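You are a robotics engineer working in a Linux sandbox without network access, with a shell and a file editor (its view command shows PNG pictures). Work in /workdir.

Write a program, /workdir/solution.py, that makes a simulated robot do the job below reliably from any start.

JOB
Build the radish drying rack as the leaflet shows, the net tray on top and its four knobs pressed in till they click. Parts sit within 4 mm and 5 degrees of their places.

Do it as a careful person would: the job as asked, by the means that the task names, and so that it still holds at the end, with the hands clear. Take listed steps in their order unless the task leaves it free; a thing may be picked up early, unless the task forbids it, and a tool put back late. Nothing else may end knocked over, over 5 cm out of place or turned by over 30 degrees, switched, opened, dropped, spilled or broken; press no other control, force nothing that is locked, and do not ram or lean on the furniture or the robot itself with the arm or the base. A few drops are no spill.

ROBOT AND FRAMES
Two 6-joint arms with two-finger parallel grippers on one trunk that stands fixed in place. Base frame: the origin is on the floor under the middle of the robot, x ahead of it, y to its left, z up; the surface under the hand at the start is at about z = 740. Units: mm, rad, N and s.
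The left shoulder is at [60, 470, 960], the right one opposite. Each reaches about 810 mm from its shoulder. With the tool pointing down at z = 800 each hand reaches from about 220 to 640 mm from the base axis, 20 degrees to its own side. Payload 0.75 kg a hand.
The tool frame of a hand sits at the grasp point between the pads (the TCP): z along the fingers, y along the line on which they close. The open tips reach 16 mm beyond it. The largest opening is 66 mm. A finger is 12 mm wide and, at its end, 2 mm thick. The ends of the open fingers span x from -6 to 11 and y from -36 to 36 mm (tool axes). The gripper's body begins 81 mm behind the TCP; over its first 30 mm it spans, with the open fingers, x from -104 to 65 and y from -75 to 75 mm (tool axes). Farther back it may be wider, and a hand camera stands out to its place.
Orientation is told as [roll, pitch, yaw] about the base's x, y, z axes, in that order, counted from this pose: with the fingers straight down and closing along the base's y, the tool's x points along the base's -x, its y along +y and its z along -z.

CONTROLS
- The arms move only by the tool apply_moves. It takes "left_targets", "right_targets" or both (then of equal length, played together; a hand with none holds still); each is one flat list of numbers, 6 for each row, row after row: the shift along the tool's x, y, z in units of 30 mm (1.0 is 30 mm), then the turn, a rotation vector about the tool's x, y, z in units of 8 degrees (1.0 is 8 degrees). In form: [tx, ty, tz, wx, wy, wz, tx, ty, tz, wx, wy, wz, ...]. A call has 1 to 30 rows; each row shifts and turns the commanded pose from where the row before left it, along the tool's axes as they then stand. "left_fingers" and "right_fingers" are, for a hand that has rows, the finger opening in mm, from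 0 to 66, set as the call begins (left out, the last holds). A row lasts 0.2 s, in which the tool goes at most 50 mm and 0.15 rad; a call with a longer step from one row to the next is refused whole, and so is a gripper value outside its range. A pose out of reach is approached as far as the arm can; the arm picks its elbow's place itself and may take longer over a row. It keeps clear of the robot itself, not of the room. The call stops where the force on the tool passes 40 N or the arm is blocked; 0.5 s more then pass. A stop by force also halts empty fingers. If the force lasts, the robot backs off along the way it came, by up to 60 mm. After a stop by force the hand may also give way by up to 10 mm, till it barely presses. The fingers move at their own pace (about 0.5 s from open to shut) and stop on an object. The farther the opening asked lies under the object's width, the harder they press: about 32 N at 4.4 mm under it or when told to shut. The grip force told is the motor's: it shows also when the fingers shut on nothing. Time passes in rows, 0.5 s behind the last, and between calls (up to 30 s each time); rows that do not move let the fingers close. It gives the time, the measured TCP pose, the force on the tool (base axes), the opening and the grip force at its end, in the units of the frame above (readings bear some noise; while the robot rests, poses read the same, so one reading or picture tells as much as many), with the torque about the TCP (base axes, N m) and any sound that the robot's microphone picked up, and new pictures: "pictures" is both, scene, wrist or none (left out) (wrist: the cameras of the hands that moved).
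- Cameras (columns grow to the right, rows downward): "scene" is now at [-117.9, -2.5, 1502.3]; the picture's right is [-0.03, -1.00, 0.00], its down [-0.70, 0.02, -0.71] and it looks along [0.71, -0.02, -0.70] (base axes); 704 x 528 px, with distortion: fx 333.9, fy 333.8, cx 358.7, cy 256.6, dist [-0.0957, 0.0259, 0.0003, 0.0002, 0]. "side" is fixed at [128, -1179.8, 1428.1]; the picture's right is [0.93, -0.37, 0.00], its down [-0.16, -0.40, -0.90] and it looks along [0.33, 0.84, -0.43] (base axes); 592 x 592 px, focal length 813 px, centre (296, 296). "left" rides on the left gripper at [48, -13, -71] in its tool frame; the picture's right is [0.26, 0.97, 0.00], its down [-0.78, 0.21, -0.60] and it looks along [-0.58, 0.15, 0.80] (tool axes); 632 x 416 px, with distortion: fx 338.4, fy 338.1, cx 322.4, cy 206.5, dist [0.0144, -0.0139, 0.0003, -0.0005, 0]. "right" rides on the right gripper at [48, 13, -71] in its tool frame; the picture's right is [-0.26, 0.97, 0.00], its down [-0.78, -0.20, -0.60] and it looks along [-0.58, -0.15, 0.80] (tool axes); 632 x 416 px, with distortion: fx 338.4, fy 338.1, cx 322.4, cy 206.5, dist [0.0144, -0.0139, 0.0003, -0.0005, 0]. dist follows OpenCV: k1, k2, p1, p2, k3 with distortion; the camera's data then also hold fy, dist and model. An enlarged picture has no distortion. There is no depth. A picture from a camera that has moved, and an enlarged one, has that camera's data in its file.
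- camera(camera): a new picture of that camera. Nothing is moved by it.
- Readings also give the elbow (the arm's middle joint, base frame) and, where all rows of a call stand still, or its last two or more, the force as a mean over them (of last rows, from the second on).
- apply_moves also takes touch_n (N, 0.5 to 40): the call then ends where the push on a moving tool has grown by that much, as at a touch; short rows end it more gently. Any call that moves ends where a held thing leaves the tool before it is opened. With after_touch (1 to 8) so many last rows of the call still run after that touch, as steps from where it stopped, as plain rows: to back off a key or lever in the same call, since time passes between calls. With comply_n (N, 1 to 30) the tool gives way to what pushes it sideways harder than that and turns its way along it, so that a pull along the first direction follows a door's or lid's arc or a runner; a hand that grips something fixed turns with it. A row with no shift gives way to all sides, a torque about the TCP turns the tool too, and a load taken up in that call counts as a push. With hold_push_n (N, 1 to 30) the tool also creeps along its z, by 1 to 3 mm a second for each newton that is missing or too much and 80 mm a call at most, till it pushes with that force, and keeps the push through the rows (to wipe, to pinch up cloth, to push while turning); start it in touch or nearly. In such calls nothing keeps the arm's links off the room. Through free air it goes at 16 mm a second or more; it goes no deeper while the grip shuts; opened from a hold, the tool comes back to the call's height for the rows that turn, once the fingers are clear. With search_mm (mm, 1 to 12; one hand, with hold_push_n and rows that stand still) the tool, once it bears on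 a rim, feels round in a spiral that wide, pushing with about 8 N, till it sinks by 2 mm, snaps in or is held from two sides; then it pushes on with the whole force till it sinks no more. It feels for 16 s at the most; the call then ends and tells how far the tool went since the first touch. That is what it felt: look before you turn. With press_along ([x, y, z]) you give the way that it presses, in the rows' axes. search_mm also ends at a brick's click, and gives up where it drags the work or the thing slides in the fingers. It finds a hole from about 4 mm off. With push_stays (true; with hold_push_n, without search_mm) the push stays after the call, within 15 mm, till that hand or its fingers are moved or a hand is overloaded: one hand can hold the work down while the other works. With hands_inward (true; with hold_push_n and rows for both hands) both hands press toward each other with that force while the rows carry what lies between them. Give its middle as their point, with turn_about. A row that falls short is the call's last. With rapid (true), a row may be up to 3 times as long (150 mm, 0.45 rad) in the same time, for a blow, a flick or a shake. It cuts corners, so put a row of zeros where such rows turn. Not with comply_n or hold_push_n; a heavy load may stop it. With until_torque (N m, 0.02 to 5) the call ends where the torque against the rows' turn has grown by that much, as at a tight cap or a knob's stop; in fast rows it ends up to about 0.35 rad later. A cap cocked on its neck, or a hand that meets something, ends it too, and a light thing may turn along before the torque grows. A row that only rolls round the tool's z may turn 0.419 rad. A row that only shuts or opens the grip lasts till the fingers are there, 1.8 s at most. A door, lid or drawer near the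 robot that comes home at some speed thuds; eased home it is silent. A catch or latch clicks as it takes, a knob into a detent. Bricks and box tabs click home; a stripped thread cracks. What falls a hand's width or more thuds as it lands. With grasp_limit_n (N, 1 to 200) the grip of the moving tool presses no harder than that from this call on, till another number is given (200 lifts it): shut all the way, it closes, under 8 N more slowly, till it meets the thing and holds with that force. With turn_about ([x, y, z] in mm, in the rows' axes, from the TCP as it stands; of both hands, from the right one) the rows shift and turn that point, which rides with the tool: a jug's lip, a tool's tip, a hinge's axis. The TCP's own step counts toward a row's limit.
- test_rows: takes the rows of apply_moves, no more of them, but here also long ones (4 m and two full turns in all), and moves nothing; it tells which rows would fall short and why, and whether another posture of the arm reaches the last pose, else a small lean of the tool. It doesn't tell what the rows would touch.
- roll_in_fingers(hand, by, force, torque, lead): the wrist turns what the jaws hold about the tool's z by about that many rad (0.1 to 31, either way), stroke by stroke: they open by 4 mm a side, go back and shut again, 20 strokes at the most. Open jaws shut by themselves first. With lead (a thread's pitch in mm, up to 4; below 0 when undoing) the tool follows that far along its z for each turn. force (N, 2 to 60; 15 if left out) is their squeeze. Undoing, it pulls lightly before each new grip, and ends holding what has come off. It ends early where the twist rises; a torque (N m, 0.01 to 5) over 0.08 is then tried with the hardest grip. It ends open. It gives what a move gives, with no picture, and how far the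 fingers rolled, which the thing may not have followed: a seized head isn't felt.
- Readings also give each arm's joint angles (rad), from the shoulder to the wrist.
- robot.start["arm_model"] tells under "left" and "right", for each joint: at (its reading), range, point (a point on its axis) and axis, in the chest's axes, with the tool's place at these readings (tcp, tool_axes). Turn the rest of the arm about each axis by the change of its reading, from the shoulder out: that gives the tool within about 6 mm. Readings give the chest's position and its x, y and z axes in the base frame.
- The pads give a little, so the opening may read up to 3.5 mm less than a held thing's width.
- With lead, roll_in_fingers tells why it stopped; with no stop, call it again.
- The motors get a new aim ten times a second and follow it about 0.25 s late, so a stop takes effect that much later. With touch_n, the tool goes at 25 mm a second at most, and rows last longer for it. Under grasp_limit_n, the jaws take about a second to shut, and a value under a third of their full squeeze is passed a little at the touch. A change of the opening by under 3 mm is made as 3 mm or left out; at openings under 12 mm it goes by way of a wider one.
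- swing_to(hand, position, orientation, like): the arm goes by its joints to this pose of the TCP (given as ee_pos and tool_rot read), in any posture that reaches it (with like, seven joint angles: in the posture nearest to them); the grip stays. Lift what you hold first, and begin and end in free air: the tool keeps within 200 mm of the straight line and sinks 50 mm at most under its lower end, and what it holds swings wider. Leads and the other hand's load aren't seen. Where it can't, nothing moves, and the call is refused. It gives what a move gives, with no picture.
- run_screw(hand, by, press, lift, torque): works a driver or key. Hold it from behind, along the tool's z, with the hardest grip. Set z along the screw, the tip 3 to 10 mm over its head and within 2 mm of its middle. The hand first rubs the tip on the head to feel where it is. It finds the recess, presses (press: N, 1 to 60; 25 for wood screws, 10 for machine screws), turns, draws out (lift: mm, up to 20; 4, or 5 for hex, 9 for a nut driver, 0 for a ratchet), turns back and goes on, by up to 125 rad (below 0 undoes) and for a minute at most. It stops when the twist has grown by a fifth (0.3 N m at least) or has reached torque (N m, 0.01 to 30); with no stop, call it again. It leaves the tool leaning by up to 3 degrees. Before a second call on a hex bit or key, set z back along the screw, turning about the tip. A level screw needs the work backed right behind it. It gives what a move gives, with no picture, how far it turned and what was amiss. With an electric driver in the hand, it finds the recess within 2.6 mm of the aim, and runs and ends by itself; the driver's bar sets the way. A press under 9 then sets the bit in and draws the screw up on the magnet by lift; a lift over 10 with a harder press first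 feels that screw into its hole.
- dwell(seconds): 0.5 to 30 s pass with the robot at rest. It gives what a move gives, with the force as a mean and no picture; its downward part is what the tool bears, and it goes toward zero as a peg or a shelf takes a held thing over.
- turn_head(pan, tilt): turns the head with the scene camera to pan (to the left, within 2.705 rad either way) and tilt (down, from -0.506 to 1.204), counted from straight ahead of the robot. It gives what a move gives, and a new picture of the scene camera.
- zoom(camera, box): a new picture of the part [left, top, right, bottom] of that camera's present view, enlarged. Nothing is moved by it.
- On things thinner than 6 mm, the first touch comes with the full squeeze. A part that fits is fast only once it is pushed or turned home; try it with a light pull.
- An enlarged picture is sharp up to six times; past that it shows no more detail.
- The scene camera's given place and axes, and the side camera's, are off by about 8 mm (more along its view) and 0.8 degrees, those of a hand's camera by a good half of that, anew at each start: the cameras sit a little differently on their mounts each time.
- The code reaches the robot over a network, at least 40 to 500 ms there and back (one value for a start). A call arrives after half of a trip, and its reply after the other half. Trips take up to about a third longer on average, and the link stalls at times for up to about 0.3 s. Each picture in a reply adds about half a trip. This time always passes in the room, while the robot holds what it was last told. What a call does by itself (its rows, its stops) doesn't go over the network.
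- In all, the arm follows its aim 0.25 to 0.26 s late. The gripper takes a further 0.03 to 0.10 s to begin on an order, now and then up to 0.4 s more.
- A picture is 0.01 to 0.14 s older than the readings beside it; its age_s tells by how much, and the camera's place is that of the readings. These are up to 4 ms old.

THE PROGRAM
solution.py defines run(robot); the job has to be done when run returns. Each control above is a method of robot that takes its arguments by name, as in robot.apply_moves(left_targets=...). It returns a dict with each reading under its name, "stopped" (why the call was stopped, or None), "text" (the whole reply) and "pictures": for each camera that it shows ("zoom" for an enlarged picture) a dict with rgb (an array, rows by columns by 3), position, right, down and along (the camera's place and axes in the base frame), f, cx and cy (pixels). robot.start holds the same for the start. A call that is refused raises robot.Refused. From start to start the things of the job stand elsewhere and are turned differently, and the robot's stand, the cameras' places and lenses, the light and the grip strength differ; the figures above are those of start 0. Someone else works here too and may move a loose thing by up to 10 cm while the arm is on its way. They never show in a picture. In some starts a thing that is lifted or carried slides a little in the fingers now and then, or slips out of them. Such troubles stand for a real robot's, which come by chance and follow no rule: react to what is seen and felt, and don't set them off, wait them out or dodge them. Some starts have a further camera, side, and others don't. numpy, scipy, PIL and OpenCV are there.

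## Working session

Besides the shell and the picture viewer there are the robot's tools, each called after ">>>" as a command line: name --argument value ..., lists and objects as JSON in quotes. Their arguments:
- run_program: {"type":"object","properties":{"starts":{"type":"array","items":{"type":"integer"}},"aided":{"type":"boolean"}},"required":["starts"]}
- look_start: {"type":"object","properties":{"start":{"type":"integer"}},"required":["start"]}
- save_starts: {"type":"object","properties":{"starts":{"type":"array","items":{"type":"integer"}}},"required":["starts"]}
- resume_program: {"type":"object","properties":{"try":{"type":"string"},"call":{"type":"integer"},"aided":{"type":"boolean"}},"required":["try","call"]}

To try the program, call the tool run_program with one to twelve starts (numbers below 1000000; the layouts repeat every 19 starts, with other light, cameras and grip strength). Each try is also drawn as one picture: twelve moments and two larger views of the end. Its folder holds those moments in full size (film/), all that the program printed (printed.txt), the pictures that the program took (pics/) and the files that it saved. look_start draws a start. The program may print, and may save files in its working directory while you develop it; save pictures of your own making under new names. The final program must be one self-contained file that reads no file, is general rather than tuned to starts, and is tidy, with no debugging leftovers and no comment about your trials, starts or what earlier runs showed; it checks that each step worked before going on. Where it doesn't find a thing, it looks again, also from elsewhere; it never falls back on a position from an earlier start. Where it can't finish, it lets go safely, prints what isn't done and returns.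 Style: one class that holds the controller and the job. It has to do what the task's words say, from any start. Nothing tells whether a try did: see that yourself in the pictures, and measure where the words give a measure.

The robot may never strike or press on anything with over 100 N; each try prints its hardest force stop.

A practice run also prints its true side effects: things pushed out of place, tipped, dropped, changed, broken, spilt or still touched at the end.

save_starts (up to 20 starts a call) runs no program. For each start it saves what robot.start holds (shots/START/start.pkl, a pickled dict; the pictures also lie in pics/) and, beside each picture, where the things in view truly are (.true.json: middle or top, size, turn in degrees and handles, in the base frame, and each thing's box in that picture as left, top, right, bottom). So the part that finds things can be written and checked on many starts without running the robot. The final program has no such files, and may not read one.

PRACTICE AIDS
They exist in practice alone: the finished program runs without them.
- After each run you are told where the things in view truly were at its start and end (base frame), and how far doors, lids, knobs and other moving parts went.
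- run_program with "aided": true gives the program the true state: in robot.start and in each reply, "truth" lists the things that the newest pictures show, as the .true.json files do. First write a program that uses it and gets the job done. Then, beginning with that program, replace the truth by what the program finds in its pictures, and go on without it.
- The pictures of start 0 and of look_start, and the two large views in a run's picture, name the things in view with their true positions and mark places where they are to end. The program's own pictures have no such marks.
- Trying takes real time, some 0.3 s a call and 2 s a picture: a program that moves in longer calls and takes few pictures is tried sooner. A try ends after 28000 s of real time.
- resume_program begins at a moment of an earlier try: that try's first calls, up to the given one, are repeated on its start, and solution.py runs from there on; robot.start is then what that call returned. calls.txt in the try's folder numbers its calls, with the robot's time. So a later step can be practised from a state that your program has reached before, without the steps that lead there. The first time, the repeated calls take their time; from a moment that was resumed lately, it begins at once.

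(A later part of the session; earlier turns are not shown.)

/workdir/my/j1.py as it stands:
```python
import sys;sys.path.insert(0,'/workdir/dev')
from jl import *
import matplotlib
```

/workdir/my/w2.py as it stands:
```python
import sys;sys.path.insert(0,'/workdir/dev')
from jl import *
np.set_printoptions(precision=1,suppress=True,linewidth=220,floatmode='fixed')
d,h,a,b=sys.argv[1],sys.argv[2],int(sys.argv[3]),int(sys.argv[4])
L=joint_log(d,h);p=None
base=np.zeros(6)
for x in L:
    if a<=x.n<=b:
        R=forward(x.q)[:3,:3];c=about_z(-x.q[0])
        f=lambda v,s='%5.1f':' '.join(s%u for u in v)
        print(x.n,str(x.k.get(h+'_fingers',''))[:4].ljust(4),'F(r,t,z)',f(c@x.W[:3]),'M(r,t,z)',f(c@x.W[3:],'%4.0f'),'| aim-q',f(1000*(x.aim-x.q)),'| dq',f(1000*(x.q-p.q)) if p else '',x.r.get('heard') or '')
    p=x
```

```bash
cd /workdir && cat dev/jl.py; python my/w2.py 063_start88 left 104 200; cat src/f_room.py | head -5; cat src/d_parts.py
```

```text
from lib import *
def joint_log(d,h):
    """per apply_moves call of hand h: n, aim, q, tau, rows"""
    log=pickle.load(open(glob.glob(f'/workdir/runs/{d}*')[0]+'/log.pkl','rb'));sh=np.array([60.,470*(1 if h=='left' else -1),960])
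    def Q(r): return backward(pose(r[h+'_ee_pos']-sh,Rotation.from_euler('xyz',r[h+'_tool_rot']).as_matrix()@TOOL_DOWN))
    A=forward(Q(log[0][2]));out=[]
    for n,(name,k,r) in enumerate(log):
        if name!='apply_moves' or h+'_targets' not in k: continue
        rows=np.array(k[h+'_targets']).reshape(-1,6)*np.r_[np.full(3,30),np.full(3,np.radians(8))]
        for row in rows: A=A@twist(row)
        q=Q(r)
        if r['stopped'] or 'out of reach' in r['text']: A=forward(q)
        W=np.r_[r[h+'_ft_force'],np.array(r[h+'_torque'])*1000]
        a=backward(A)
        if a is None: continue
        out.append(SimpleNamespace(n=n,aim=q+wrap(a-q),q=q,tau=jacobian(q).T@W,W=W,rows=rows,k=k,r=r,j=np.array(r[h+'_joint angles'])))
    return out
104      F(r,t,z)   1.4  -0.9   1.2 M(r,t,z)   -1   86    0 | aim-q   1.1  -4.6  23.7   8.6 -17.7 -11.8 | dq -45.1 531.1 -1045.9   5.3 498.4 -42.9 
105      F(r,t,z)   1.1  -0.7   0.3 M(r,t,z)   13   84  -30 | aim-q   1.2  -6.3  26.0   8.3 -20.4 -10.7 | dq  -0.1   1.7  -2.3   0.3   2.7  -1.1 
106      F(r,t,z)  -0.8  -0.9   0.7 M(r,t,z)  -18   24  -10 | aim-q   0.9  -9.0  25.9   8.3 -17.6 -10.9 | dq   0.3  -0.7   3.8  -0.0  -3.1   0.2 
107      F(r,t,z)  -1.3   0.6   1.0 M(r,t,z)  -26  -32  -10 | aim-q   0.2  -5.9  14.0   8.4  -8.7 -11.3 | dq  -0.1  -0.2   1.1   0.1  -0.9  -0.2 
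108      F(r,t,z)  -3.1   0.5   1.1 M(r,t,z)    6   42  -30 | aim-q   0.1  -3.9  15.1   8.6 -15.8 -11.7 | dq   0.1   4.8  -2.7  -0.1   1.9   0.2 
109      F(r,t,z)  -1.2   0.1   1.2 M(r,t,z)   -1   86  -40 | aim-q   0.2  -2.4  15.0   7.9 -17.3  -9.5 | dq  -0.3   4.3  -0.2   0.9  -4.0  -2.8 
110      F(r,t,z)  -0.7   0.1   1.0 M(r,t,z)  -13  102    0 | aim-q  -0.2  -1.3  14.4   8.1 -17.8 -10.0 | dq  -0.2   3.2   0.1   0.1  -3.4  -0.4 
111      F(r,t,z)  -2.7   0.5   1.3 M(r,t,z)    9   56   20 | aim-q  -0.3  -2.6  12.9   8.1 -15.9 -10.1 | dq   0.2   1.3   1.6  -0.0  -1.9   0.1 
112      F(r,t,z)  -2.3   0.1   0.7 M(r,t,z)  -23   82    0 | aim-q  -0.0  -3.7  13.1   8.0 -15.0  -9.7 | dq   0.0   0.2   0.2   0.0  -0.5  -0.0 
113      F(r,t,z)   2.4  -0.0   0.3 M(r,t,z)  -24   32   20 | aim-q  -0.9 -14.5  23.7   8.3 -14.8 -10.7 | dq   0.0   0.1   0.1   0.0  -0.2  -0.0 
114      F(r,t,z)   4.7  -0.3   2.2 M(r,t,z)  -41   56   30 | aim-q  -0.7 -14.8  16.8   8.6 -11.6 -11.6 | dq  -0.2  -0.1  15.9  -0.0 -11.9   0.4 
115      F(r,t,z)  -3.7  -0.7  -0.3 M(r,t,z)  -27  -82    0 | aim-q  -0.5 -11.2  -2.6   7.6  -4.9  -8.5 | dq  -0.2   0.7 -11.0   0.2  19.4  -1.5 
116      F(r,t,z)  -4.3  -0.4  -1.1 M(r,t,z)    7  -94    0 | aim-q  -1.2 -10.8  -0.6   7.7  -5.2  -9.0 | dq  -0.1  -0.5 -31.8  -0.7  30.3   1.4 
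117      F(r,t,z)   7.4   0.5  -1.5 M(r,t,z)   43   94  -40 | aim-q   2.4 -35.4  14.5   3.9 -13.9  -0.9 | dq   0.0 -28.3  49.2  -0.1 -41.7 -10.0 
118      F(r,t,z)   7.4   0.0  -1.1 M(r,t,z)    7   92    0 | aim-q   2.3 -32.7   9.6   4.5  -9.6  -3.1 | dq   0.1  -2.6   4.9  -0.6  -4.3   2.2 
119      F(r,t,z)  -0.2  -0.7   0.7 M(r,t,z)   39   66    0 | aim-q   3.1  11.2 -16.8   3.4   2.9  -0.1 | dq   0.1   1.8   5.1   0.3  -8.2  11.0 
120      F(r,t,z)  -4.3  -0.9   0.3 M(r,t,z)   33   74   20 | aim-q   4.0   8.1 -17.8   3.9   2.0  -1.3 | dq  -0.2   9.7   0.5  -0.6  -5.2   1.8 
121      F(r,t,z)  -5.5   0.2   0.1 M(r,t,z)   18   26  -10 | aim-q   4.5   6.1 -14.3   3.7   2.5  -0.7 | dq   0.2   6.4  -8.3  -0.0  -0.1   0.2 
122      F(r,t,z)  -4.9  -0.0   0.4 M(r,t,z)   10   20  -10 | aim-q   4.6   5.3 -12.8   3.7   1.7  -0.7 | dq  -0.0   0.8  -1.5  -0.0   0.7  -0.0 
123      F(r,t,z)  -4.5   0.8  -0.2 M(r,t,z)   36  -48   40 | aim-q   5.0  -2.2  -8.0   3.4   4.4  -0.1 | dq  -0.1   0.7  -3.8  -0.0   3.1   0.1 
124      F(r,t,z)   3.1  -1.0   0.5 M(r,t,z)   -1   86  -30 | aim-q   5.1 -11.9   9.0   3.6  -4.8  -0.4 | dq   0.4  -1.2   3.6  -0.2  -0.4   0.5 
125      F(r,t,z)   2.5  -0.0   0.6 M(r,t,z)   57   91  -20 | aim-q   5.9 -11.9   7.1   4.1  -6.0  -1.9 | dq  -0.0   1.1  13.8  -0.4 -12.1   1.7 
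126      F(r,t,z)  -3.2  -0.2  -1.1 M(r,t,z)   -5  -78    0 | aim-q   4.3  -7.6 -12.7   3.6   7.6  -0.6 | dq  -0.3  -0.4 -10.6   0.5  13.1  -2.0 
127      F(r,t,z)  -3.3  -0.2  -0.9 M(r,t,z)   31  -76    0 | aim-q   4.6 -12.2 -14.4   3.4   8.8  -0.1 | dq   0.6  -1.9 -28.6  -1.1  35.5   2.3 
128      F(r,t,z)   7.2  -0.5  -0.8 M(r,t,z)  -39   70   10 | aim-q   1.6 -35.9  13.2   8.0 -11.8  -3.0 | dq   0.1  -2.8   9.9   0.5 -11.8  -7.2 
129      F(r,t,z)   8.3  -0.2  -0.8 M(r,t,z)  -75   69  -30 | aim-q   1.8 -30.5   4.6   6.2  -6.6  -3.6 | dq  -0.2  -5.4   8.6   1.8  -5.2   0.6 
130      F(r,t,z)   5.4  -0.5  -0.5 M(r,t,z)  -22   46   20 | aim-q   2.1 -24.1   6.7   6.2  -8.2  -3.5 | dq   0.1  -1.2  13.4   0.5 -19.2  -0.8 
131      F(r,t,z)   6.3  -0.3   0.1 M(r,t,z)   17   62   20 | aim-q   0.9 -24.0  10.4   6.8 -11.9  -5.2 | dq   0.2   1.5   7.0   0.1  -8.5  -0.2 
132      F(r,t,z)   5.7  -0.5   0.2 M(r,t,z)  -21   96   10 | aim-q   0.6 -22.5   7.9   6.3 -11.0  -3.3 | dq  -2.3   0.1   9.3   1.9  -9.2  -5.4 
133      F(r,t,z)   4.7   0.4  -0.8 M(r,t,z)  -13  102   10 | aim-q   1.5 -22.5   7.8   3.5 -11.0  -1.0 | dq  -0.9  -0.0   0.1   2.7   0.0  -2.3 
134      F(r,t,z)   0.4   0.9   0.1 M(r,t,z)   -3  122    0 | aim-q   4.5 -18.6   8.6   2.4 -13.8   2.3 | dq  -0.0  -1.3   2.4   0.1  -3.0  -0.2 
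135      F(r,t,z)   3.7   0.2   0.1 M(r,t,z)  -13  102  -10 | aim-q   5.4 -15.1  15.3   4.7 -14.0   0.9 | dq   0.7  -0.1   3.8  -2.5 -13.8   2.5 
136      F(r,t,z)  -3.0  -0.1  -0.6 M(r,t,z)  -16  -62   10 | aim-q   4.5 -12.2  -7.8   2.3  -0.7   1.9 | dq  -0.2   0.4  -7.2   2.0  13.8  -0.7 
137      F(r,t,z)  -3.6  -1.0  -0.5 M(r,t,z)   27 -104   40 | aim-q   2.8 -13.7  -0.7   2.6  -4.4   1.1 | dq   0.2  -1.2 -41.1  -0.8  40.3   1.3 
138      F(r,t,z)  -4.0  -0.2   0.2 M(r,t,z)  -41  -45  -10 | aim-q  -2.5   1.9  -2.8  10.3  -0.1  -8.5 | dq -21.9  27.6 -32.8  85.0  40.0 -305.3 
139      F(r,t,z)  -4.7   0.3  -0.6 M(r,t,z)   -4  -28  -20 | aim-q  -2.5   1.8  -2.9  10.3   0.1  -8.5 | dq   0.0   0.1   0.1   0.0  -0.2  -0.0 
140      F(r,t,z)  -5.4   0.3  -0.1 M(r,t,z)  -14 -112  -40 | aim-q  -3.1  -1.4  -8.8   9.9   3.0  -7.9 | dq  -0.8  -0.1  -0.4   0.1   6.9  -0.6 
141      F(r,t,z)  -5.6  -0.0  -1.2 M(r,t,z)  -25  -82  -20 | aim-q  -1.8   2.8  -8.4   8.4   2.0  -6.4 | dq  -2.1   0.5  -4.9   1.9   0.9  -2.4 
142      F(r,t,z)  -6.1   0.7   0.7 M(r,t,z)  -29   53   10 | aim-q   1.2   3.6  -5.8   9.8  -5.4  -6.6 | dq   0.1   5.8  -4.8  -2.1   2.5   2.9 
143      F(r,t,z)  -4.7   0.3   0.3 M(r,t,z)  -44  105  -20 | aim-q   1.9   3.4  -4.8  10.0  -7.2  -6.3 | dq   0.5   6.3  -1.7  -0.2  -3.7   0.1 
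144      F(r,t,z)  -2.3  -0.6   0.2 M(r,t,z)  -19   74   20 | aim-q   2.9  -0.8   1.1   9.4  -8.0  -5.2 | dq  -0.1   1.9  -3.8   0.3   1.0  -0.0 
145      F(r,t,z)  -1.6  -0.5   0.6 M(r,t,z)  -11   80    0 | aim-q   2.9  -0.9   1.0   9.4  -7.7  -5.2 | dq   0.0   0.1   0.1   0.0  -0.2  -0.0 
146      F(r,t,z)   3.9  -0.8   0.2 M(r,t,z)  -16  102  -10 | aim-q   4.1 -12.0   1.3   8.7  -2.4  -4.5 | dq  -0.2  -2.6  21.3   1.0 -13.4  -0.8 
147      F(r,t,z)   3.9  -0.3  -0.4 M(r,t,z)  -40  -95  -20 | aim-q   1.9 -24.1   6.8   8.7  -0.9  -5.9 | dq  -0.2   1.6  -1.3   0.3   5.2  -0.3 
148      F(r,t,z)  -3.6   0.7  -0.5 M(r,t,z)   11  -80    0 | aim-q   2.5 -14.7  -5.1   6.5   0.8  -2.0 | dq   0.3  -2.1 -28.7  -0.5  31.1   2.2 
149      F(r,t,z)   8.5  -0.3  -0.4 M(r,t,z)   37  102    0 | aim-q   5.5 -32.8   8.6   0.9  -6.7   2.1 | dq  23.4 -40.1  72.3 -88.8 -73.4 307.4 
150      F(r,t,z)   7.3  -0.6  -1.1 M(r,t,z)    9  106   20 | aim-q   5.4 -30.5   4.7   1.2  -3.1   1.1 | dq   0.1  -2.3   3.9  -0.3  -3.6   1.1 
151      F(r,t,z)   6.9  -0.0  -0.5 M(r,t,z)   19   76   10 | aim-q   5.4 -30.7   5.9   1.5  -4.2  -0.1 | dq   3.1  -0.5   3.7  -1.4  -3.4   4.4 
152      F(r,t,z)   6.1   0.5  -1.4 M(r,t,z)   15   98  -30 | aim-q   3.6 -29.4   7.5   2.4  -7.0  -2.4 | dq   0.5   1.1  14.5   0.2 -15.6  -0.2 
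153      F(r,t,z)   5.3   0.4  -1.3 M(r,t,z)   54   28   50 | aim-q   4.8 -22.4  -6.2   1.7   1.7  -0.5 | dq  -0.6  -3.3  19.5   0.7 -18.2  -1.6 
154      F(r,t,z)   2.4  -0.5  -1.4 M(r,t,z)   16   12   10 | aim-q   4.7 -22.5  -5.1   1.7   0.6  -0.7 | dq   0.1   0.1  -1.1  -0.1   1.1   0.2 
155      F(r,t,z)   5.2  -0.5  -0.2 M(r,t,z)   31  110    0 | aim-q   5.1 -17.8   1.8   1.6  -2.9  -0.4 | dq   0.2  -0.0  -0.2   0.2  -7.8  -0.2 
156      F(r,t,z)   6.0   0.1  -0.7 M(r,t,z)    3  114    0 | aim-q   4.4 -16.6  -3.8   1.8   0.5  -1.1 | dq   0.1  -0.2  17.3   0.4 -16.1  -0.7 
157      F(r,t,z)  -2.6   0.0  -1.2 M(r,t,z)    1  -86  -20 | aim-q   2.7 -13.9  -9.5   2.4   4.6  -2.8 | dq   0.2   0.7 -25.8  -0.7  24.1   1.5 
158      F(r,t,z)  -0.9  -0.2  -2.5 M(r,t,z)  -35  -88  -20 | aim-q   2.0 -24.4 -12.5   1.9   7.9  -1.1 | dq  -0.3  -0.8  -7.9   0.3  18.8  -1.7 
159      F(r,t,z)  -0.1   0.0  -1.4 M(r,t,z)   29  -90    0 | aim-q   2.1 -25.9 -14.6   1.9   8.7  -1.0 | dq  -0.2  -1.7  -2.5  -0.1   7.2   0.1 
160      F(r,t,z)  -5.8  -0.1  -0.6 M(r,t,z)   52 -110   10 | aim-q   6.4   5.1 -12.9   1.2   6.8  -1.2 | dq  25.2   7.3 -11.7 -100.9   5.8 323.1 
161      F(r,t,z)  -6.3  -0.5  -0.3 M(r,t,z)   13  -88   30 | aim-q   6.3   4.6 -12.0   1.3   6.4  -1.3 | dq   0.1   0.4  -0.9  -0.0   0.4   0.1 
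162      F(r,t,z)  -5.7   0.4   0.4 M(r,t,z)   22 -119   30 | aim-q   7.1   3.7 -11.7   1.0   7.0  -0.5 | dq   1.8   2.2 -10.2  -0.4   8.0   1.5 
163      F(r,t,z)  -4.2   0.6   0.4 M(r,t,z)   46   92  -30 | aim-q   6.1   7.8 -14.5   2.8   3.2  -2.4 | dq   1.5   3.5  -0.9  -2.2  -0.0   2.8 
164      F(r,t,z)  -4.6   0.2   0.0 M(r,t,z)   34  109  -20 | aim-q   7.0   4.6  -9.8  -0.3  -2.8  -0.1 | dq  -0.7   9.8  -5.1   2.9  -0.2  -1.7 
165      F(r,t,z)  -4.1  -0.0   0.3 M(r,t,z)    1   86  -20 | aim-q   6.6   5.6 -12.7  -0.1  -0.8  -0.7 | dq  -0.0   2.0  -0.2  -0.0  -1.8   0.1 
166      F(r,t,z)  -4.5   0.3   0.1 M(r,t,z)   -2  108  -10 | aim-q   6.5   5.1 -11.8  -0.1  -1.3  -0.8 | dq   0.1   0.5  -0.9  -0.0   0.4   0.1 
167      F(r,t,z)  -5.4   1.0   0.6 M(r,t,z)   32   59   10 | aim-q   5.9   4.1 -12.6   0.2   0.5  -1.5 | dq   0.2   3.4  -1.6  -0.1  -1.8   0.3 
168      F(r,t,z)  -3.7   0.0   0.8 M(r,t,z)   24   53  -10 | aim-q   4.6   6.2 -12.4   1.6   0.9  -3.3 | dq   0.3   0.3  -0.3  -1.1  -2.9   0.8 
169      F(r,t,z)  -6.2   0.6   1.6 M(r,t,z)   33  181   10 | aim-q   4.0   4.0  -7.0   1.8  -4.4  -2.8 | dq   0.4   9.2  -5.5  -0.3  -1.5  -0.1 
170      F(r,t,z)  -4.8   0.7   4.3 M(r,t,z)   19  183  -20 | aim-q   4.6   9.7 -10.4   1.3  -0.3  -1.7 | dq  -0.3  -1.1   3.5   0.2  -8.7  -0.5 
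171      F(r,t,z)  -5.7   0.1   3.6 M(r,t,z)   11  178  -20 | aim-q   4.7   8.8  -9.0   1.3  -0.8  -1.6 | dq  -0.0   0.9  -1.4   0.0   0.5  -0.1 
172      F(r,t,z)  -6.4   0.5   0.5 M(r,t,z)  -18  -97  -10 | aim-q   6.3   4.3 -13.6   3.8   8.6  -2.6 | dq   0.6  11.7 -43.2  -2.0  31.1   0.8 
173      F(r,t,z)  -3.0   0.3  -1.9 M(r,t,z)    2 -108    0 | aim-q   5.6 -11.4 -18.6   3.7  11.7  -2.9 | dq   1.3  -0.8 -17.3   1.1  35.8  -1.5 
174      F(r,t,z)   3.6   0.2   0.1 M(r,t,z)   16   25   10 | aim-q  -3.6 -35.2  -9.4  19.5   2.2  -7.3 | dq 1164.8 -481.3 144.2 -10.0 348.3 -13.2 
175      F(r,t,z)   2.7   0.4  -1.1 M(r,t,z)   31  -44   50 | aim-q  -3.8 -37.1  -7.1  19.2   1.9  -6.1 | dq  11.9  -0.8  -2.5   0.3   3.1  -1.3 
180      F(r,t,z)  -4.8   0.2  -0.1 M(r,t,z)    6  114   10 | aim-q   2.5   8.4 -18.0   1.5  -5.1   1.3 | dq -1183.9 411.2 -62.6  14.0 -370.6  18.2 
181      F(r,t,z)  -6.7   0.2   0.1 M(r,t,z)    8    6    0 | aim-q   3.0  -3.4   4.1   1.0 -12.1   2.7 | dq  -0.6  48.2 -45.7   0.2  -5.7  -0.7 
182      F(r,t,z)  -5.2  -0.2   0.3 M(r,t,z)   14   -2    0 | aim-q   3.2  -4.4   6.2   0.2 -13.0   2.4 | dq  -0.2   0.9  -2.1   0.8   0.9   0.3 
183      F(r,t,z)  -2.6   0.2   0.0 M(r,t,z)   16   47  -30 | aim-q   9.3  -3.9   5.8  -1.8 -12.6   5.4 | dq   2.3   0.8  -0.2  -1.2  -0.6   6.6 
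184      F(r,t,z)  -3.6  -0.2   0.8 M(r,t,z)   33 -135  -10 | aim-q   7.5  -8.5   5.7  -1.0  -8.0   3.0 | dq   4.4  -0.8  -0.1  -1.5   1.2   4.8 
185      F(r,t,z)   0.3  -1.0   0.5 M(r,t,z)   22   39  -20 | aim-q   6.3  -5.2  11.8   1.9 -11.0  -0.4 | dq   2.1  -3.4  22.5  -9.8 -16.0  -7.4 
186      F(r,t,z)  -6.4   0.1  -0.3 M(r,t,z)   31  -63  -20 | aim-q   5.4   7.6 -17.2   2.7   7.2  -0.7 | dq   1.4   9.8 -25.9   0.1  14.1  -1.6 
187      F(r,t,z)   1.9   1.3   1.2 M(r,t,z)  -24  105   10 | aim-q   0.7  -2.3   3.9   5.1  -4.7  -2.8 | dq   0.5   0.6   3.1  -1.4  -3.3  -1.4 
188      F(r,t,z)   1.4   0.8  -0.1 M(r,t,z)   49   70  -20 | aim-q  -0.6  -0.6   1.4   5.0  -3.8  -2.2 | dq  -0.5   0.5  18.3   0.2 -19.0  -1.4 
189      F(r,t,z)   2.1  -0.5  -0.5 M(r,t,z)    2   86  -10 | aim-q  -0.5  -0.5   0.1   5.0  -2.7  -2.2 | dq  -0.1  -0.1   1.3  -0.0  -1.1  -0.0 
190      F(r,t,z)   0.6   0.7   1.2 M(r,t,z)   26  103  -20 | aim-q  -1.3   1.8   2.2   5.4  -3.0  -2.8 | dq  -0.1  -0.4   2.0  -0.3  -5.7   0.1 
191      F(r,t,z)   1.3   0.7   0.7 M(r,t,z)    7  114  -50 | aim-q  -1.7   1.3  -1.5   5.7   1.3  -3.6 | dq  -1.3   1.1  10.4   0.0 -11.6  -0.6 
192      F(r,t,z)   2.1   0.8   0.3 M(r,t,z)    1   86  -30 | aim-q  -0.5   1.0   2.4   4.5  -4.2  -1.7 | dq  -0.7   0.9  -0.6   0.9   1.5  -1.1 
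193      F(r,t,z)   0.1   0.7   0.8 M(r,t,z)  -24  105  -10 | aim-q  -0.6   2.1   4.1   4.3  -3.8  -1.6 | dq   0.2   1.2   6.5  -0.3 -10.8   0.7 
194      F(r,t,z)   1.4   0.3   0.7 M(r,t,z)   24   89  -10 | aim-q  -0.9   4.5   3.9   4.4  -6.1  -1.7 | dq  -0.0   1.3   6.4  -0.3  -7.7   0.6 
195      F(r,t,z)  -0.6   0.4  -0.2 M(r,t,z)   -1   36  -10 | aim-q  -0.2  -1.6   4.3   2.6  -7.0  -2.6 | dq  -0.7   6.2  -0.3   1.7   0.9   0.9 
196      F(r,t,z)   0.3   0.9   1.1 M(r,t,z)  -38  108   10 | aim-q  -0.1   2.6   0.9   3.2  -3.8  -3.6 | dq  -0.1  -2.0   4.9  -0.7  -6.9   1.3 
197      F(r,t,z)   4.1   0.0   2.7 M(r,t,z)  -21   83    0 | aim-q  -0.2  -5.2   8.1   2.2  -5.1  -2.3 | dq   0.2   2.4  22.3  -0.0 -22.8   0.7 
198      F(r,t,z)  -0.9   0.2   3.0 M(r,t,z)   -2  108   10 | aim-q  -0.2   6.9   7.3   0.7  -5.7  -0.6 | dq  -0.4   6.6   8.7   0.5 -26.0  -0.2 
199 37.6 F(r,t,z)  -0.1   0.8   1.8 M(r,t,z)   34  109  -40 | aim-q   1.0   4.3   0.3   1.2  -1.3  -0.5 | dq  -1.2   2.7   7.0  -0.5  -4.4  -0.1 
200      F(r,t,z)   6.1  -0.3  -1.0 M(r,t,z)    9  -66   20 | aim-q   6.2 -27.5   1.3   2.8   4.9   0.4 | dq   2.9 -97.9  24.6  -0.4  98.0   0.4 
# ---------------------------------------------------------------- room to move

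SAFE_GAP = 25.0
PLATFORM = np.array([(x, y, z) for y in range(-700, 701, 14)
                     for x, z in ((190, 790), (190, 820), (190, 850), (160, 850), (130, 850), (100, 850))], float)
# ---------------------------------------------------------------- the kit

TRAY_HEIGHT, POST_BODY, PEG = 32.0, 58.0, 12.0
TIER = TRAY_HEIGHT + POST_BODY
WALL_TOP, FLOOR_TOP = 27.1, 7.7
POST_RADIUS, KNOB_RADIUS, KNOB_HEAD = 9.47, 11.65, 19.15
CORNERS = [np.array([x, y, TRAY_HEIGHT]) for x in (-110, 110) for y in (-68, 68)]
HOLES = [np.array([x, 0, 16.0]) for x in range(-120, 121, 48)]
FLOORS = {"drip tray": METAL, "slatted tray": BAMBOO, "net tray": NET}
TRAYS = list(FLOORS)
COUNTS = {"post": 8, "knob": 4, "board": 2} | dict.fromkeys(TRAYS, 1)
WIDTHS = {"post": 2 * POST_RADIUS, "knob": 2 * KNOB_RADIUS} | dict.fromkeys(TRAYS, 8.0)
WEIGHTS = {"post": 0.15, "knob": 0.1} | dict.fromkeys(TRAYS, 2.0)  # N; the table bears the rest of the drip tray
LOWER_PEG = [(0, -11.8, BAMBOO), (4.7, -11.8, BAMBOO), (5.9, -10.6, BAMBOO)]


def tray_shape(floor):
    bush = [(0, 0, BROWN), (13.42, 0, BROWN), (13.42, 31.8, BROWN), (7.7, 31.8, BROWN),
            (6.15, 30.5, HOLE), (6.15, 18.8, HOLE), (0, 18.8, HOLE)]
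    walls = [block((-101, 101), (y - 4, y + 4), (4.1, WALL_TOP), BAMBOO) for y in (-68, 68)]
    walls += [block((x - 4, x + 4), (-59, 59), (4.1, WALL_TOP), BAMBOO) for x in (-110, 110)]
    bands = [band for x, y, _ in CORNERS for band in lathe(bush, x, y)]
    if floor != BAMBOO:
        return shape(bands, walls + [block((-106, 106), (-64, 64), (4, FLOOR_TOP), floor)])
    slats = [block((x - 5.9, x + 5.9), (-64, 64), (4.85, FLOOR_TOP), floor) for x in 17.63 * np.arange(-5, 6)]
    return shape(bands, walls, fine=slats)


def post_shape():
    half = LOWER_PEG + [(5.9, 0, BAMBOO), (POST_RADIUS, 0, BAMBOO)]
    return shape(lathe(half + [(r, POST_BODY - z, m) for r, z, m in half[::-1]]))


def knob_shape():
    head = [(5.9, 0), (10.9, 0), (KNOB_RADIUS, 3.6), (KNOB_RADIUS, 14.15), (9.05, KNOB_HEAD), (0, KNOB_HEAD)]
    return shape(lathe(LOWER_PEG + [(r, z, RED) for r, z in head]))


def board_shape():
    holes = [band for x, _, z in HOLES for band in lathe([(6.43, z + 0.05, HOLE), (0, z + 0.05, HOLE)], x)]
    return shape(holes, [block((-142, 142), (-20, 20), (0, 16), BOARD)])


def skin(form, pitch=7.0):
    """Points spread over a shape's edges and round faces."""
    points = [np.linspace(a, b, int(np.linalg.norm(b - a) / pitch) + 2) for a, b in [*form.lines, *form.details]]
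    for x, y, r0, z0, r1, z1, _ in form.bands:
        for r, z in np.linspace((r0, z0), (r1, z1), int(abs(z1 - z0) / pitch) + 2):
            phi = np.linspace(0, 2 * np.pi, int(r) + 2)
            points.append(np.c_[x + r * np.cos(phi), y + r * np.sin(phi), np.full(len(phi), z)])
    points = np.concatenate(points)
    points = points[np.argsort(-points[:, 2], kind="stable")]
    return points[np.unique(np.round(points / 5), axis=0, return_index=True)[1]]


SHAPES = {kind: tray_shape(floor) for kind, floor in FLOORS.items()}
SHAPES.update({"post": post_shape(), "knob": knob_shape(), "board": board_shape()})
SKINS = {kind: skin(form) for kind, form in SHAPES.items()}
BOXES = {kind: block(*zip(form.low, form.high), DARK) for kind, form in SHAPES.items()}


def part(kind, T, parent=None):
    """A part; trays and boards have their origin underneath, posts and knobs above the lower peg."""
    return frame(T, parent, SHAPES[kind], kind=kind)


def of_kind(things, *kinds):
    return [thing for thing in things if thing.kind in kinds]


def skins(things):
    return np.concatenate([np.zeros((0, 3))] + [carry(world(thing), SKINS[thing.kind]) for thing in things])


def foot(thing):
    """The point of a part that meets its seat first."""
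    return np.zeros(3) if thing.kind in TRAYS else -PEG * UP


def fastener(tray):
    """The kind of part that goes into a tray's corners."""
    return "knob" if tray.kind == TRAYS[-1] else "post"


def rack(T, tiers):
    """The parts of a rack that stands at T and is built up to so many trays, the top one last."""
    things = [part(TRAYS[0], T)]
    for kind in TRAYS[1:tiers]:
        below = things[-1]
        things += [part("post", pose(corner), below) for corner in CORNERS] + [part(kind, pose(TIER * UP), below)]
    return things


def laid(place, heading):
    """The pose of a post or knob that lies with its top toward heading."""
    return pose(place, about_z(heading) @ about_y(np.pi / 2))


def resting_poses(kind, spot):
    """Poses in which a part lies at a spot on the table."""
    if kind in TRAYS:
        return [pose(spot, about_z(turn)) for turn in np.radians((90, 45, 135, 0))]
    return [laid(spot + WIDTHS[kind] / 2 * UP, heading) for heading in np.radians((180, 90, -90, 0))]


def set_down(kind, T):
    """The pose T, raised or lowered till the part touches the table."""
    return shifted(T, (TABLE_Z - carry(T, SKINS[kind])[:, 2].min()) * UP)


def top_tray(things, base):
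    return max(of_kind(family(things, base), *TRAYS), key=lambda tray: TRAYS.index(tray.kind))


def standing_in(things, tray, corner):
    """The post or knob in a tray's corner, or None."""
    return next((t for t in things if t.parent is tray and np.linalg.norm(t.T[:3, 3] - corner) < 10), None)


def in_socket(T, socket):
    """The pose of a post whose top is as at T, and whose lower peg is in a socket."""
    top = carry(T, POST_BODY * UP)
    turn = rotation(np.cross(T[:3, 2], unit(top - carry(socket, -PEG / 2 * UP))))
    return pose(top, turn) @ shifted(T, -top)


def is_lying(thing):
    return abs(world(thing)[2, 2]) < 0.7


def leeway(thing, shift, turn):
    """The spread of a thing that may have shifted and turned on what it rests on."""
    return spread((0, shift, shift), (4 * turn, 0, 0)) if is_lying(thing) else spread((shift, shift, 0), (0, 0, turn))
```

```bash
cd /workdir && cat build.py dev/dbg.py dev/lib.py dev/sub.py; head -60 dev/j3.py; head -40 dev/j4.py; cat src/g_plans.py
```

```text
import sys,glob
parts=sorted(glob.glob('/workdir/src/*.py'))
s=''.join(open(p).read() for p in parts)
for extra in sys.argv[1:]: s+='\n\n'+open(f'/workdir/dev/{extra}.py').read()
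open('/workdir/solution.py','w').write(s.rstrip('\n')+'\n')
compile(s,'solution.py','exec');print(len(s.splitlines()),'lines')
import pickle,time,traceback
np.set_printoptions(precision=1,suppress=True,linewidth=200)
def deg(x): return np.round(np.r_[x[:3],np.degrees(x[3:])],2)
class Log:
    def __init__(s,robot): s.robot=robot;s.log=[('start',{},robot.start)];s.start=robot.start;s.Refused=robot.Refused;s.truth=robot.start.get('truth');s.t=0
    def __getattr__(s,n):
        def f(**k):
            r=getattr(s.robot,n)(**k);s.log.append((n,k,r))
            if r.get('truth'): s.truth=r['truth']
            s.t=r.get('t',s.t)
            return r
        return f
    def save(s): pickle.dump(s.log,open('log.pkl','wb'))
LOG=open('dbg.txt','w')
def say(*a,**k):
    print(*a,*[f'{n}={np.round(v,2) if not isinstance(v,str) else v}' for n,v in k.items()],file=LOG,flush=True)
def draw(view,groups,scale=1.5):
    im=cv2.resize(view.rgb.clip(0,255).astype(np.uint8),None,fx=scale,fy=scale,interpolation=cv2.INTER_CUBIC)
    for g in groups:
        if g.view is not view: continue
        ok=(g.weight>0)&(np.abs(edge_gaps(g))<1.3) if hasattr(g,'weight') else np.ones(len(g.points),bool)
        for p,o in zip(edge_pixels(g),ok):
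            cv2.circle(im,tuple(int(x) for x in np.round(((p+.5)*scale-.5)*16)),14,(0,255,0) if o else (255,0,255),-1,cv2.LINE_AA,4)
    return im
def _note(self,tag,view=None,groups=(),**k):
    n=len(self.robot.log)-1
    say(f'[{n} {self.robot.t:.0f}s] {tag}',**k)
    if view is not None: cv2.imwrite(f'fit_{n:03d}_{tag.replace(" ","_")}.jpg',draw(view,groups)[...,::-1])
RackBuilder.note=_note
import glob,time,pickle,json,sys
import os
for _p in sorted(glob.glob(os.environ.get('SRC','/workdir/src')+'/*.py')): exec(compile(open(_p).read(),_p,'exec'))
np.set_printoptions(precision=2,suppress=True,linewidth=170)
def draw(view,groups,scale=2):
    im=cv2.resize(view.rgb.clip(0,255).astype(np.uint8),None,fx=scale,fy=scale,interpolation=cv2.INTER_CUBIC)
    for g in groups:
        if g.view is not view: continue
        ok=(g.weight>0)&(np.abs(edge_gaps(g))<1.3) if hasattr(g,'weight') else np.ones(len(g.points),bool)
        for p,o in zip(edge_pixels(g),ok):
            cv2.circle(im,tuple(int(x) for x in np.round(((p+.5)*scale-.5)*16)),14 if scale<3 else 24,(0,255,0) if o else (255,0,255),-1,cv2.LINE_AA,4)
    return im
def mont(ims,n,path,scale=1):
    h=max(i.shape[0] for i in ims);w=max(i.shape[1] for i in ims)
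    ims=[np.pad(i,((0,h-i.shape[0]),(0,w-i.shape[1]),(0,0))) for i in ims]
    while len(ims)%n: ims.append(ims[0]*0)
    m=np.vstack([np.hstack(ims[i:i+n]) for i in range(0,len(ims),n)])
    if scale!=1: m=cv2.resize(m,None,fx=scale,fy=scale,interpolation=cv2.INTER_AREA if scale<1 else cv2.INTER_CUBIC)
    cv2.imwrite(path,m[...,::-1])
def truth_things(T):
    out=[];seen=set()
    for t in T:
        c=np.array(t['centre']);a=np.radians(t['yaw']);n=t['name']
        if (n,tuple(c)) in seen: continue
        seen.add((n,tuple(c)))
        if 'tray' in n: out.append(part(n,pose(c-[0,0,16],about_z(a))))
        elif 'knob' in n:
            R=about_z(a+np.pi)@about_y(np.pi/2);out.append(part('knob',pose(c-4.5*R[:,2],R)))
    P=np.array(sorted({tuple(t['centre']) for t in T if 'post' in t['name']}));dy=[o for o in out if o.kind=='drip tray'][0].T[1,3]
    for side in (P[P[:,1]>dy],P[P[:,1]<dy]):
        if len(side)<4: continue
        d=unit(side[-1]-side[0]);c=side.mean(0)-48*d
        b=part('board',pose([c[0],c[1],740],about_z(bearing(d))));out.append(b)
        for k in range(2,6): out.append(part('post',pose(HOLES[k]),b))
    return out
def shot(s):
    r=pickle.load(open(f'/workdir/shots/{s}/start.pkl','rb'));T=[]
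    for f in sorted(glob.glob(f'/workdir/shots/{s}/pics/*.true.json')):
        t=json.load(open(f));T+=t if isinstance(t,list) else t['things']
    return r,truth_things(T)
def sub(f,a,b):
    f='/workdir/'+f;s=open(f).read();assert s.count(a)==1,(f,a,s.count(a));open(f,'w').write(s.replace(a,b))
import sys;exec(open('/workdir/dev/j1.py').read().split("if __name__")[0])
S=seq(sys.argv[1],sys.argv[2])[int(sys.argv[3]):]
U=np.array([s['u'] for s in S]);Q=np.array([s['q'] for s in S]);n=len(S)
im=np.full((900,1300,3),255,np.uint8)
for j in range(6):
    oy=75+150*j;cv2.line(im,(0,oy),(1300,oy),(200,200,200));m=np.median(Q[:,j])
    for A,c in ((U,(0,0,255)),(Q,(255,0,0))):
        P=np.c_[np.arange(n)*1290/n+5,oy-(A[:,j]-m)*2200].astype(np.int32);cv2.polylines(im,[P],False,c,1,cv2.LINE_AA)
        for p in P: cv2.circle(im,tuple(int(x) for x in p),1,c,-1)
    cv2.putText(im,str(j),(3,oy-50),0,.6,(0,0,0))
for k in range(0,n,16): cv2.line(im,(int(k*1290/n+9),0),(int(k*1290/n+9),900),(200,200,200))
cv2.imwrite('my/a.png',im)
import sys;exec(open('/workdir/dev/j1.py').read().split("if __name__")[0])
np.set_printoptions(formatter={'float':lambda x:'%7.3f'%x})
S=seq('008_start2','right')[1:]
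for s in S[:42]:
    T=forward(s['u']);e=Rotation.from_matrix(T[:3,:3]@TOOL_DOWN).as_euler('xyz')
    print(s['i'],e,T[:3,3].round(1),'q-u %4.0f %4.0f %4.0f'%tuple(1000*(s['q']-s['u'])[[1,2,4]]))
print(S[3]['r']['text'][:200]);print(S[3]['k'])
# ---------------------------------------------------------------- grips and plans

BACK_OFF, HOVER = 45.0, 24.0
SPINS = [pose(turn=about_z(angle)) for angle in np.radians(np.arange(0, 360, 15))]
TCP, FINGERTIP = np.zeros(3), np.array([6, 0, 16.2])
FAIR_COST = 5.0
DICE = np.random.default_rng(0)


def alike(kind, T):
    """The poses in which a part looks as it does at T."""
    return [T @ spin for spin in (SPINS[::12] if kind in TRAYS else SPINS)]


def pinch(place, heading, tilt, room):
    """The hand that pinches at place and reaches no farther than room below it; tilt in degrees."""
    R = leaning(heading, tilt)
    corner = max(-R[2, 0] * (x - 1.5) for x in (-5, 9))
    return pose(place, R) @ pose((-1.5, 0, -max(2.0, 16.2 + (room - corner) / R[2, 2])))


def opening_for(load):
    """How wide the fingers open round a load that has its pose in the hand."""
    if load.kind in TRAYS:
        return 28.0
    return min(66.0, 2 * np.abs(carry(load.T, SKINS[load.kind])[:, 1]).max() + (19 if load.kind == "post" else 13))


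def grasps(thing, makeshift):
    """Ways to take a thing where it is: for each, its cost and the hand poses that give the same hold.

    Makeshift ways pinch a knob askew; they serve only to lay it elsewhere.
    """
    T, kind = world(thing), thing.kind
    if kind in TRAYS:
        walls = [((x, 68 * s, WALL_TOP), 0, (x / 40) ** 2) for s in (-1, 1) for x in (0, -30, 30, -60, 60)]
        walls += [((110 * s, y, WALL_TOP), np.pi / 2, 0.6 + (y / 40) ** 2) for s in (-1, 1) for y in (0, -30, 30)]
        return [(cost + abs(tilt) / 40, [T @ pinch(place, heading + flip, tilt, WALL_TOP - FLOOR_TOP - 3)])
                for place, heading, cost in walls for flip in (0, np.pi) for tilt in (0, 12, -12, 24, -24, 36, -33, 44)]
    if is_lying(thing):
        ways = [(0, 9.5 if kind == "knob" else 36, tilt) for tilt in (-38, -33, -25, -12, 0, 12, 25, 33, 39, 45, 50, 54)]
        if kind == "knob" and makeshift:
            ways += [(skew, 9.5 if abs(skew) < 60 else 3.7, tilt)
                     for skew in range(-75, 91, 15) if skew for tilt in (0, 25, 39, 45, 50)]
        return [(FAIR_COST * (skew != 0),
                 [pinch(carry(T, middle * UP), bearing(T[:, 2]) + np.radians(skew) + flip, tilt, WIDTHS[kind] / 2 - 2.2)])
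                for skew, middle, tilt in ways for flip in (0, np.pi)]
    height = 9.5 if kind == "knob" else 42
    T = T if T[2, 2] > 0 else T @ pose(KNOB_HEAD * UP, TOOL_DOWN)
    return [(abs(tilt - 20) / 40, [T @ spin @ pinch(height * UP, 0, tilt, height - 2.2) for spin in SPINS])
            for tilt in (0, 10, 18, 26, 34, 42, 50, -20, -35)]


def posture_cost(q):
    room = np.minimum(q - JOINT_LOW, JOINT_HIGH - q)
    return (0.06 / (room + 0.04)).sum() + 0.3 * abs(q[3]) + 0.05 * abs(q[5])


def best_station(arm, poses, points, load, whim=0.0):
    """Of the hand poses for taking or leaving a load, the cheapest that can be come to and left: (cost, pose).

    With some whim it is not always the same one.
    """
    reachable, opening = [], opening_for(load) if load else 0
    for T in poses:
        if T[2, 2] > 0.25 or np.linalg.norm(T[:3, 3] - arm.shoulder) > 800:
            continue
        joints = []
        for P in (T, shifted(T, HOVER * UP), T @ pose(-BACK_OFF * UP)):
            joints.append(joints_for(arm, P, 0.035))
            if joints[-1] is None:
                break
        else:
            strain = max(0.0, (shoulder_load(joints[0], load) - EASY_LOAD) / 700) ** 2
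            glare = 4 * max(0.0, (T @ arm.camera.T)[2, 2] + 0.25)  # a camera that looks upward sees little
            reachable.append((max(map(posture_cost, joints)) + strain + glare + whim * DICE.random(), T, joints))
    best = (np.inf, None)
    for cost, T, (at, above, behind) in sorted(reachable, key=lambda r: r[0]):
        if cost >= best[0]:
            break
        gap = clearance(arm, at, points, opening, low=True)
        if gap > 3:
            gap = min(gap, clearance(arm, behind, points, opening), clearance(arm, above, points, opening) + 3)
        if gap > 3:
            best = min(best, (cost + max(0.0, 12 / gap - 0.6), T), key=lambda b: b[0])
    return best


def best_leaving(arm, kind, hold, goal, points, whim=0.0):
    """The cheapest hand pose for leaving a part at goal, given its pose in the hand: (cost, pose)."""
    return best_station(arm, [T @ inverse(hold) for T in alike(kind, goal)], points, part(kind, hold), whim)


def takings(arms, thing, points, makeshift=False):
    """The ways to take a thing that are open among these points, each with cost, arm and hold; the cheapest first."""
    holders = [arm for arm in arms if arm.held is thing]
    ways = [SimpleNamespace(cost=0.0, thing=thing, arm=arm, hold=thing.T) for arm in holders]
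    for (cost, poses), arm in itertools.product([] if holders else grasps(thing, makeshift), arms):
        more, T = best_station(arm, poses, points, part(thing.kind, inverse(poses[0]) @ world(thing)))
        if T is not None:
            ways.append(SimpleNamespace(cost=cost + more, thing=thing, arm=arm, hold=inverse(T) @ world(thing)))
    return sorted(ways, key=lambda way: way.cost)


def best_move(ways, goal, points, whim=0.0):
    """Of the ways to take a thing, the cheapest for leaving it at goal; with some whim, not always the same one."""
    best = SimpleNamespace(cost=np.inf)
    for way in ways:
        cost = way.cost + whim * DICE.random()
        if cost < best.cost:
            cost += best_leaving(way.arm, way.thing.kind, way.hold, goal, points)[0]
        if cost < best.cost:
            best = SimpleNamespace(**vars(way) | {"cost": cost})
    return best


def gap_around(T, points):
    """How far the points stay, seen from above, from a tray at T."""
    beyond = np.abs(carry(inverse(T), points)[:, :2]) - SHAPES[TRAYS[0]].high[:2]
    return np.linalg.norm(beyond.clip(0), axis=1).min(initial=1000)


def sweep(start, goal, step):
    """The poses of a tray that slides from start to goal by the shorter turn, step mm apart at its corners."""
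    turn = wrap(2 * (bearing(goal[:, 0]) - bearing(start[:, 0]))) / 2
    shift = goal[:3, 3] - start[:3, 3]
    count = int((np.linalg.norm(shift) + 130 * abs(turn)) / step) + 2
    return [pose(start[:3, 3] + share * shift, about_z(share * turn) @ start[:3, :3]) for share in np.linspace(0, 1, count)]


def in_the_way(poses, points, gap):
    """Whether a tray that goes through these poses comes nearer to the points than gap, and than it starts."""
    gaps = [gap_around(T, points) for T in poses]
    return min(gaps) < min(gap, gaps[0] - 0.5) or gaps[-1] < gap


def best_slide(ways, goal, points):
    """Of the ways to take a tray, the cheapest for sliding it to goal."""
    best = SimpleNamespace(cost=np.inf)
    for way in ways:
        cost = way.cost
        for T in sweep(world(way.thing), goal, 50)[:0:-1]:
            if cost < best.cost:
                more = best_station(way.arm, [T @ inverse(way.hold)], points, part(way.thing.kind, way.hold))[0]
                cost = max(cost, way.cost + more)
        if cost < best.cost:
            best = SimpleNamespace(**vars(way) | {"cost": cost})
    return best


def site_cost(arms, T, points):
    """How awkward it is to build the rack at T among these points."""
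    corners, gap = carry(T, CORNERS), gap_around(T, points)
    reach = np.min([np.linalg.norm((corners - arm.shoulder)[:, :2], axis=1) for arm in arms], axis=0).max()
    if gap < 8 or reach > 690:
        return np.inf
    return max(0, reach - 590) / 25 + max(0, 390 - corners[:, 0].min()) / 30 + max(0, 70 / gap - 1.5)


def building_costs(arms, T, ways, points):
    """The costs of bringing each tray, given the ways to take it, and each knob to a rack at T."""
    built = rack(T, len(TRAYS))
    for kind in TRAYS[::-1]:
        level = built.index(of_kind(built, kind)[0])
        if kind in ways:
            bring = best_move if level else best_slide
            yield bring(ways[kind], world(built[level]), np.r_[points, skins(built[:level])]).cost
    hold = inverse(pinch(9.5 * UP, 0, 65, 9))
    for corner in CORNERS:
        goal = world(built[-1]) @ pose(corner)
        yield min(best_leaving(arm, "knob", hold, goal, np.r_[points, skins(built)])[0] for arm in arms)


def same_stand(A, B):
    """Whether trays at these poses stand alike."""
    return np.abs(np.sort(carry(A, CORNERS), 0) - np.sort(carry(B, CORNERS), 0)).max() < 15


def ordered_corners(tray):
    """A tray's corners, the two on the left first and of each two the far one first."""
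    corners = sorted(CORNERS, key=lambda corner: -carry(world(tray), corner)[1])
    return [corner for two in (corners[:2], corners[2:]) for corner in sorted(two, key=lambda c: -carry(world(tray), c)[0])]
```

```bash
cd /workdir && cat dev/j1.py | head -30; python dev/j4.py 2>&1 | head -48; ls -la --time-style=full-iso dev/t[1-8].py dev/j*.py my/j1.py my/i[12].py my/w[13].py| cut -c30-; cat dev/t4.py | head -40
```

```text
exec(open('/workdir/dev/lib.py').read())
np.set_printoptions(precision=0,suppress=True,linewidth=200,formatter={'float':lambda x:'%5.0f'%x})
def seq(run,h):
    L=pickle.load(open(f'/workdir/runs/{run}/log.pkl','rb'));a=make_arm(h)
    J=lambda r:np.delete(r[h+'_joint angles'],2)*a.signs
    T=forward(J(L[0][2]));out=[]
    for i,(n,k,r) in enumerate(L):
        if h+'_joint angles' not in r: continue
        us=[]
        for row in np.reshape(k.get(h+'_targets',[]),(-1,6)):
            T=T@twist(row*np.r_[[30]*3,[np.radians(8)]*3]);us.append(backward(T))
        out.append(dict(i=i,t=r['t'],u=backward(T),us=us,q=J(r),r=r,k=k))
    return out
if __name__=='__main__':
  S=seq(sys.argv[1],sys.argv[2])
  for a,b in zip(S,S[1:]):
    if int(sys.argv[3])<=b['i']<=int(sys.argv[4]): print('%3d %5.1f %2d'%(b['i'],b['t']-a['t'],len(b['us'])),'du',1000*(b['u']-a['u']),'dq',1000*(b['q']-a['q']),'u-q',1000*(b['u']-b['q']))
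Traceback (most recent call last):
  File "/workdir/dev/j4.py", line 3, in <module>
    S=seq('008_start2','right')[1:]
      ~~~^^^^^^^^^^^^^^^^^^^^^^
  File "<string>", line 6, in seq
  File "<string>", line 5, in <lambda>
AttributeError: 'types.SimpleNamespace' object has no attribute 'signs'
 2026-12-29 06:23:01.024626737 +0000 dev/j1.py
 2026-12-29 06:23:37.845435748 +0000 dev/j2.py
 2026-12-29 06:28:18.440213370 +0000 dev/j3.py
 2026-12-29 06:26:03.277441882 +0000 dev/j4.py
 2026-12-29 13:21:40.258493683 +0000 dev/jl.py
 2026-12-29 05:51:35.353354661 +0000 dev/t1.py
 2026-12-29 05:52:05.622009220 +0000 dev/t2.py
 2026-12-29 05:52:26.889264792 +0000 dev/t3.py
 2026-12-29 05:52:58.124391563 +0000 dev/t4.py
 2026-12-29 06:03:06.289206496 +0000 dev/t5.py
 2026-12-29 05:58:02.289366698 +0000 dev/t6.py
 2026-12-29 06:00:59.165378441 +0000 dev/t7.py
 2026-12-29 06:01:42.885380286 +0000 dev/t8.py
 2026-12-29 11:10:36.728404099 +0000 my/i1.py
 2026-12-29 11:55:18.964525782 +0000 my/i2.py
 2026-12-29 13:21:40.262274253 +0000 my/j1.py
 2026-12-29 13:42:27.201934113 +0000 my/w1.py
 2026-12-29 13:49:32.496298787 +0000 my/w3.py
import sys; sys.path.insert(0,'dev')
from vis import *
from ld import pics,mont
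import base
from scipy.optimize import least_squares
L,P=pics('005_start2')
sets=[('left',[(P[j]['p'],P[j]['r']['left_gripper_width']) for j in range(37,44)]),('right',[(P[j]['p'],P[j]['r']['right_gripper_width']) for j in range(71,78)])]
for s in range(19):
    st=pickle.load(open(f'shots/{s}/start.pkl','rb'))
    for h in ('left','right'): sets.append((h,[(st['pictures'][h],st[h+'_gripper_width'])]))
def segs(f):
    return np.array([[(f['x1'],f['t'],f['zt']),(f['xo'],f['yo'],f['zb'])],[(f['x0'],0,f['zt']),(f['xf'],f['yi'],f['zb'])],[(f['x1'],0,f['zt']),(f['x0'],0,f['zt'])]])
FR=[np.linspace(.03,.75,16),np.linspace(.03,.8,16),np.linspace(.15,.85,8)]
def pts(f,s,w):
    S=segs(f);p=np.concatenate([a+np.outer(t,b-a) for (a,b),t in zip(S,FR)]);t=np.concatenate([np.tile(b-a,(len(t),1)) for (a,b),t in zip(S,FR)])
    return p*[1,s,1]+[0,s*w/2,0],t*[1,s,1]
data=[]
for h,pl in sets:
    cam=frame(MOUNT[h].copy());vs=[(make_view(p,cam),w) for p,w in pl];data.append([h,cam,vs])
f=dict(F);keys=['x0','x1','zt','t','xo','xf','yi','yo']
for it,reach in enumerate((25,15,8,4,3,3)):
    G_=[]
    for d,(h,cam,vs) in enumerate(data):
        for v,w in vs:
            for s in (-1,1):
                p,t=pts(f,s,w);px=project(v,p);al=unit(project(v,p+.01*t)-px);n=al[:,::-1]*(1,-1)
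                c=project(v,np.array([3,s*(w/2+5),-8.]));n*=np.sign(((px-c)*n).sum(1))[:,None]
                g=SimpleNamespace(view=v,thing=frame(np.eye(4)),points=p,across=n,step=np.tile(tint(COLOURS[TABLE])-tint(COLOURS[DARK]),(len(p),1))*np.float32([1,.2,.2]));find_edges(g,reach);G_.append((d,s,w,g))
    def res(x):
        ff=dict(f,**dict(zip(keys,x[:8])));r=[]
        for d,D in enumerate(data): D[1].T=MOUNT[D[0]]@twist(x[8+6*d:14+6*d])
        for d,s,w,g in G_: g.points=pts(ff,s,w)[0];r.append(edge_gaps(g)*g.weight)
        return np.concatenate(r+[(x[8:].reshape(-1,6)/spread((2,2,4),.45)).ravel()*.7])
    if it==0: x=np.r_[[f[k] for k in keys],np.zeros(6*len(data))]
    from scipy.sparse import lil_matrix
    Sp=lil_matrix((len(G_)*40+6*len(data),len(x)));
    for i,(d,*_) in enumerate(G_): Sp[40*i:40*i+40,:8]=1;Sp[40*i:40*i+40,8+6*d:14+6*d]=1
    for k in range(6*len(data)): Sp[len(G_)*40+k,8+k]=1
    sol=least_squares(res,x,loss='soft_l1',f_scale=reach/5,jac_sparsity=Sp,x_scale=np.r_[np.ones(8),np.tile([1,1,1,.01,.01,.01],len(data))],max_nfev=25);x=sol.x;res(x)
    f.update(zip(keys,x[:8]));print({k:round(float(v),2) for k,v in f.items()},np.median(np.abs(sol.fun)))
```

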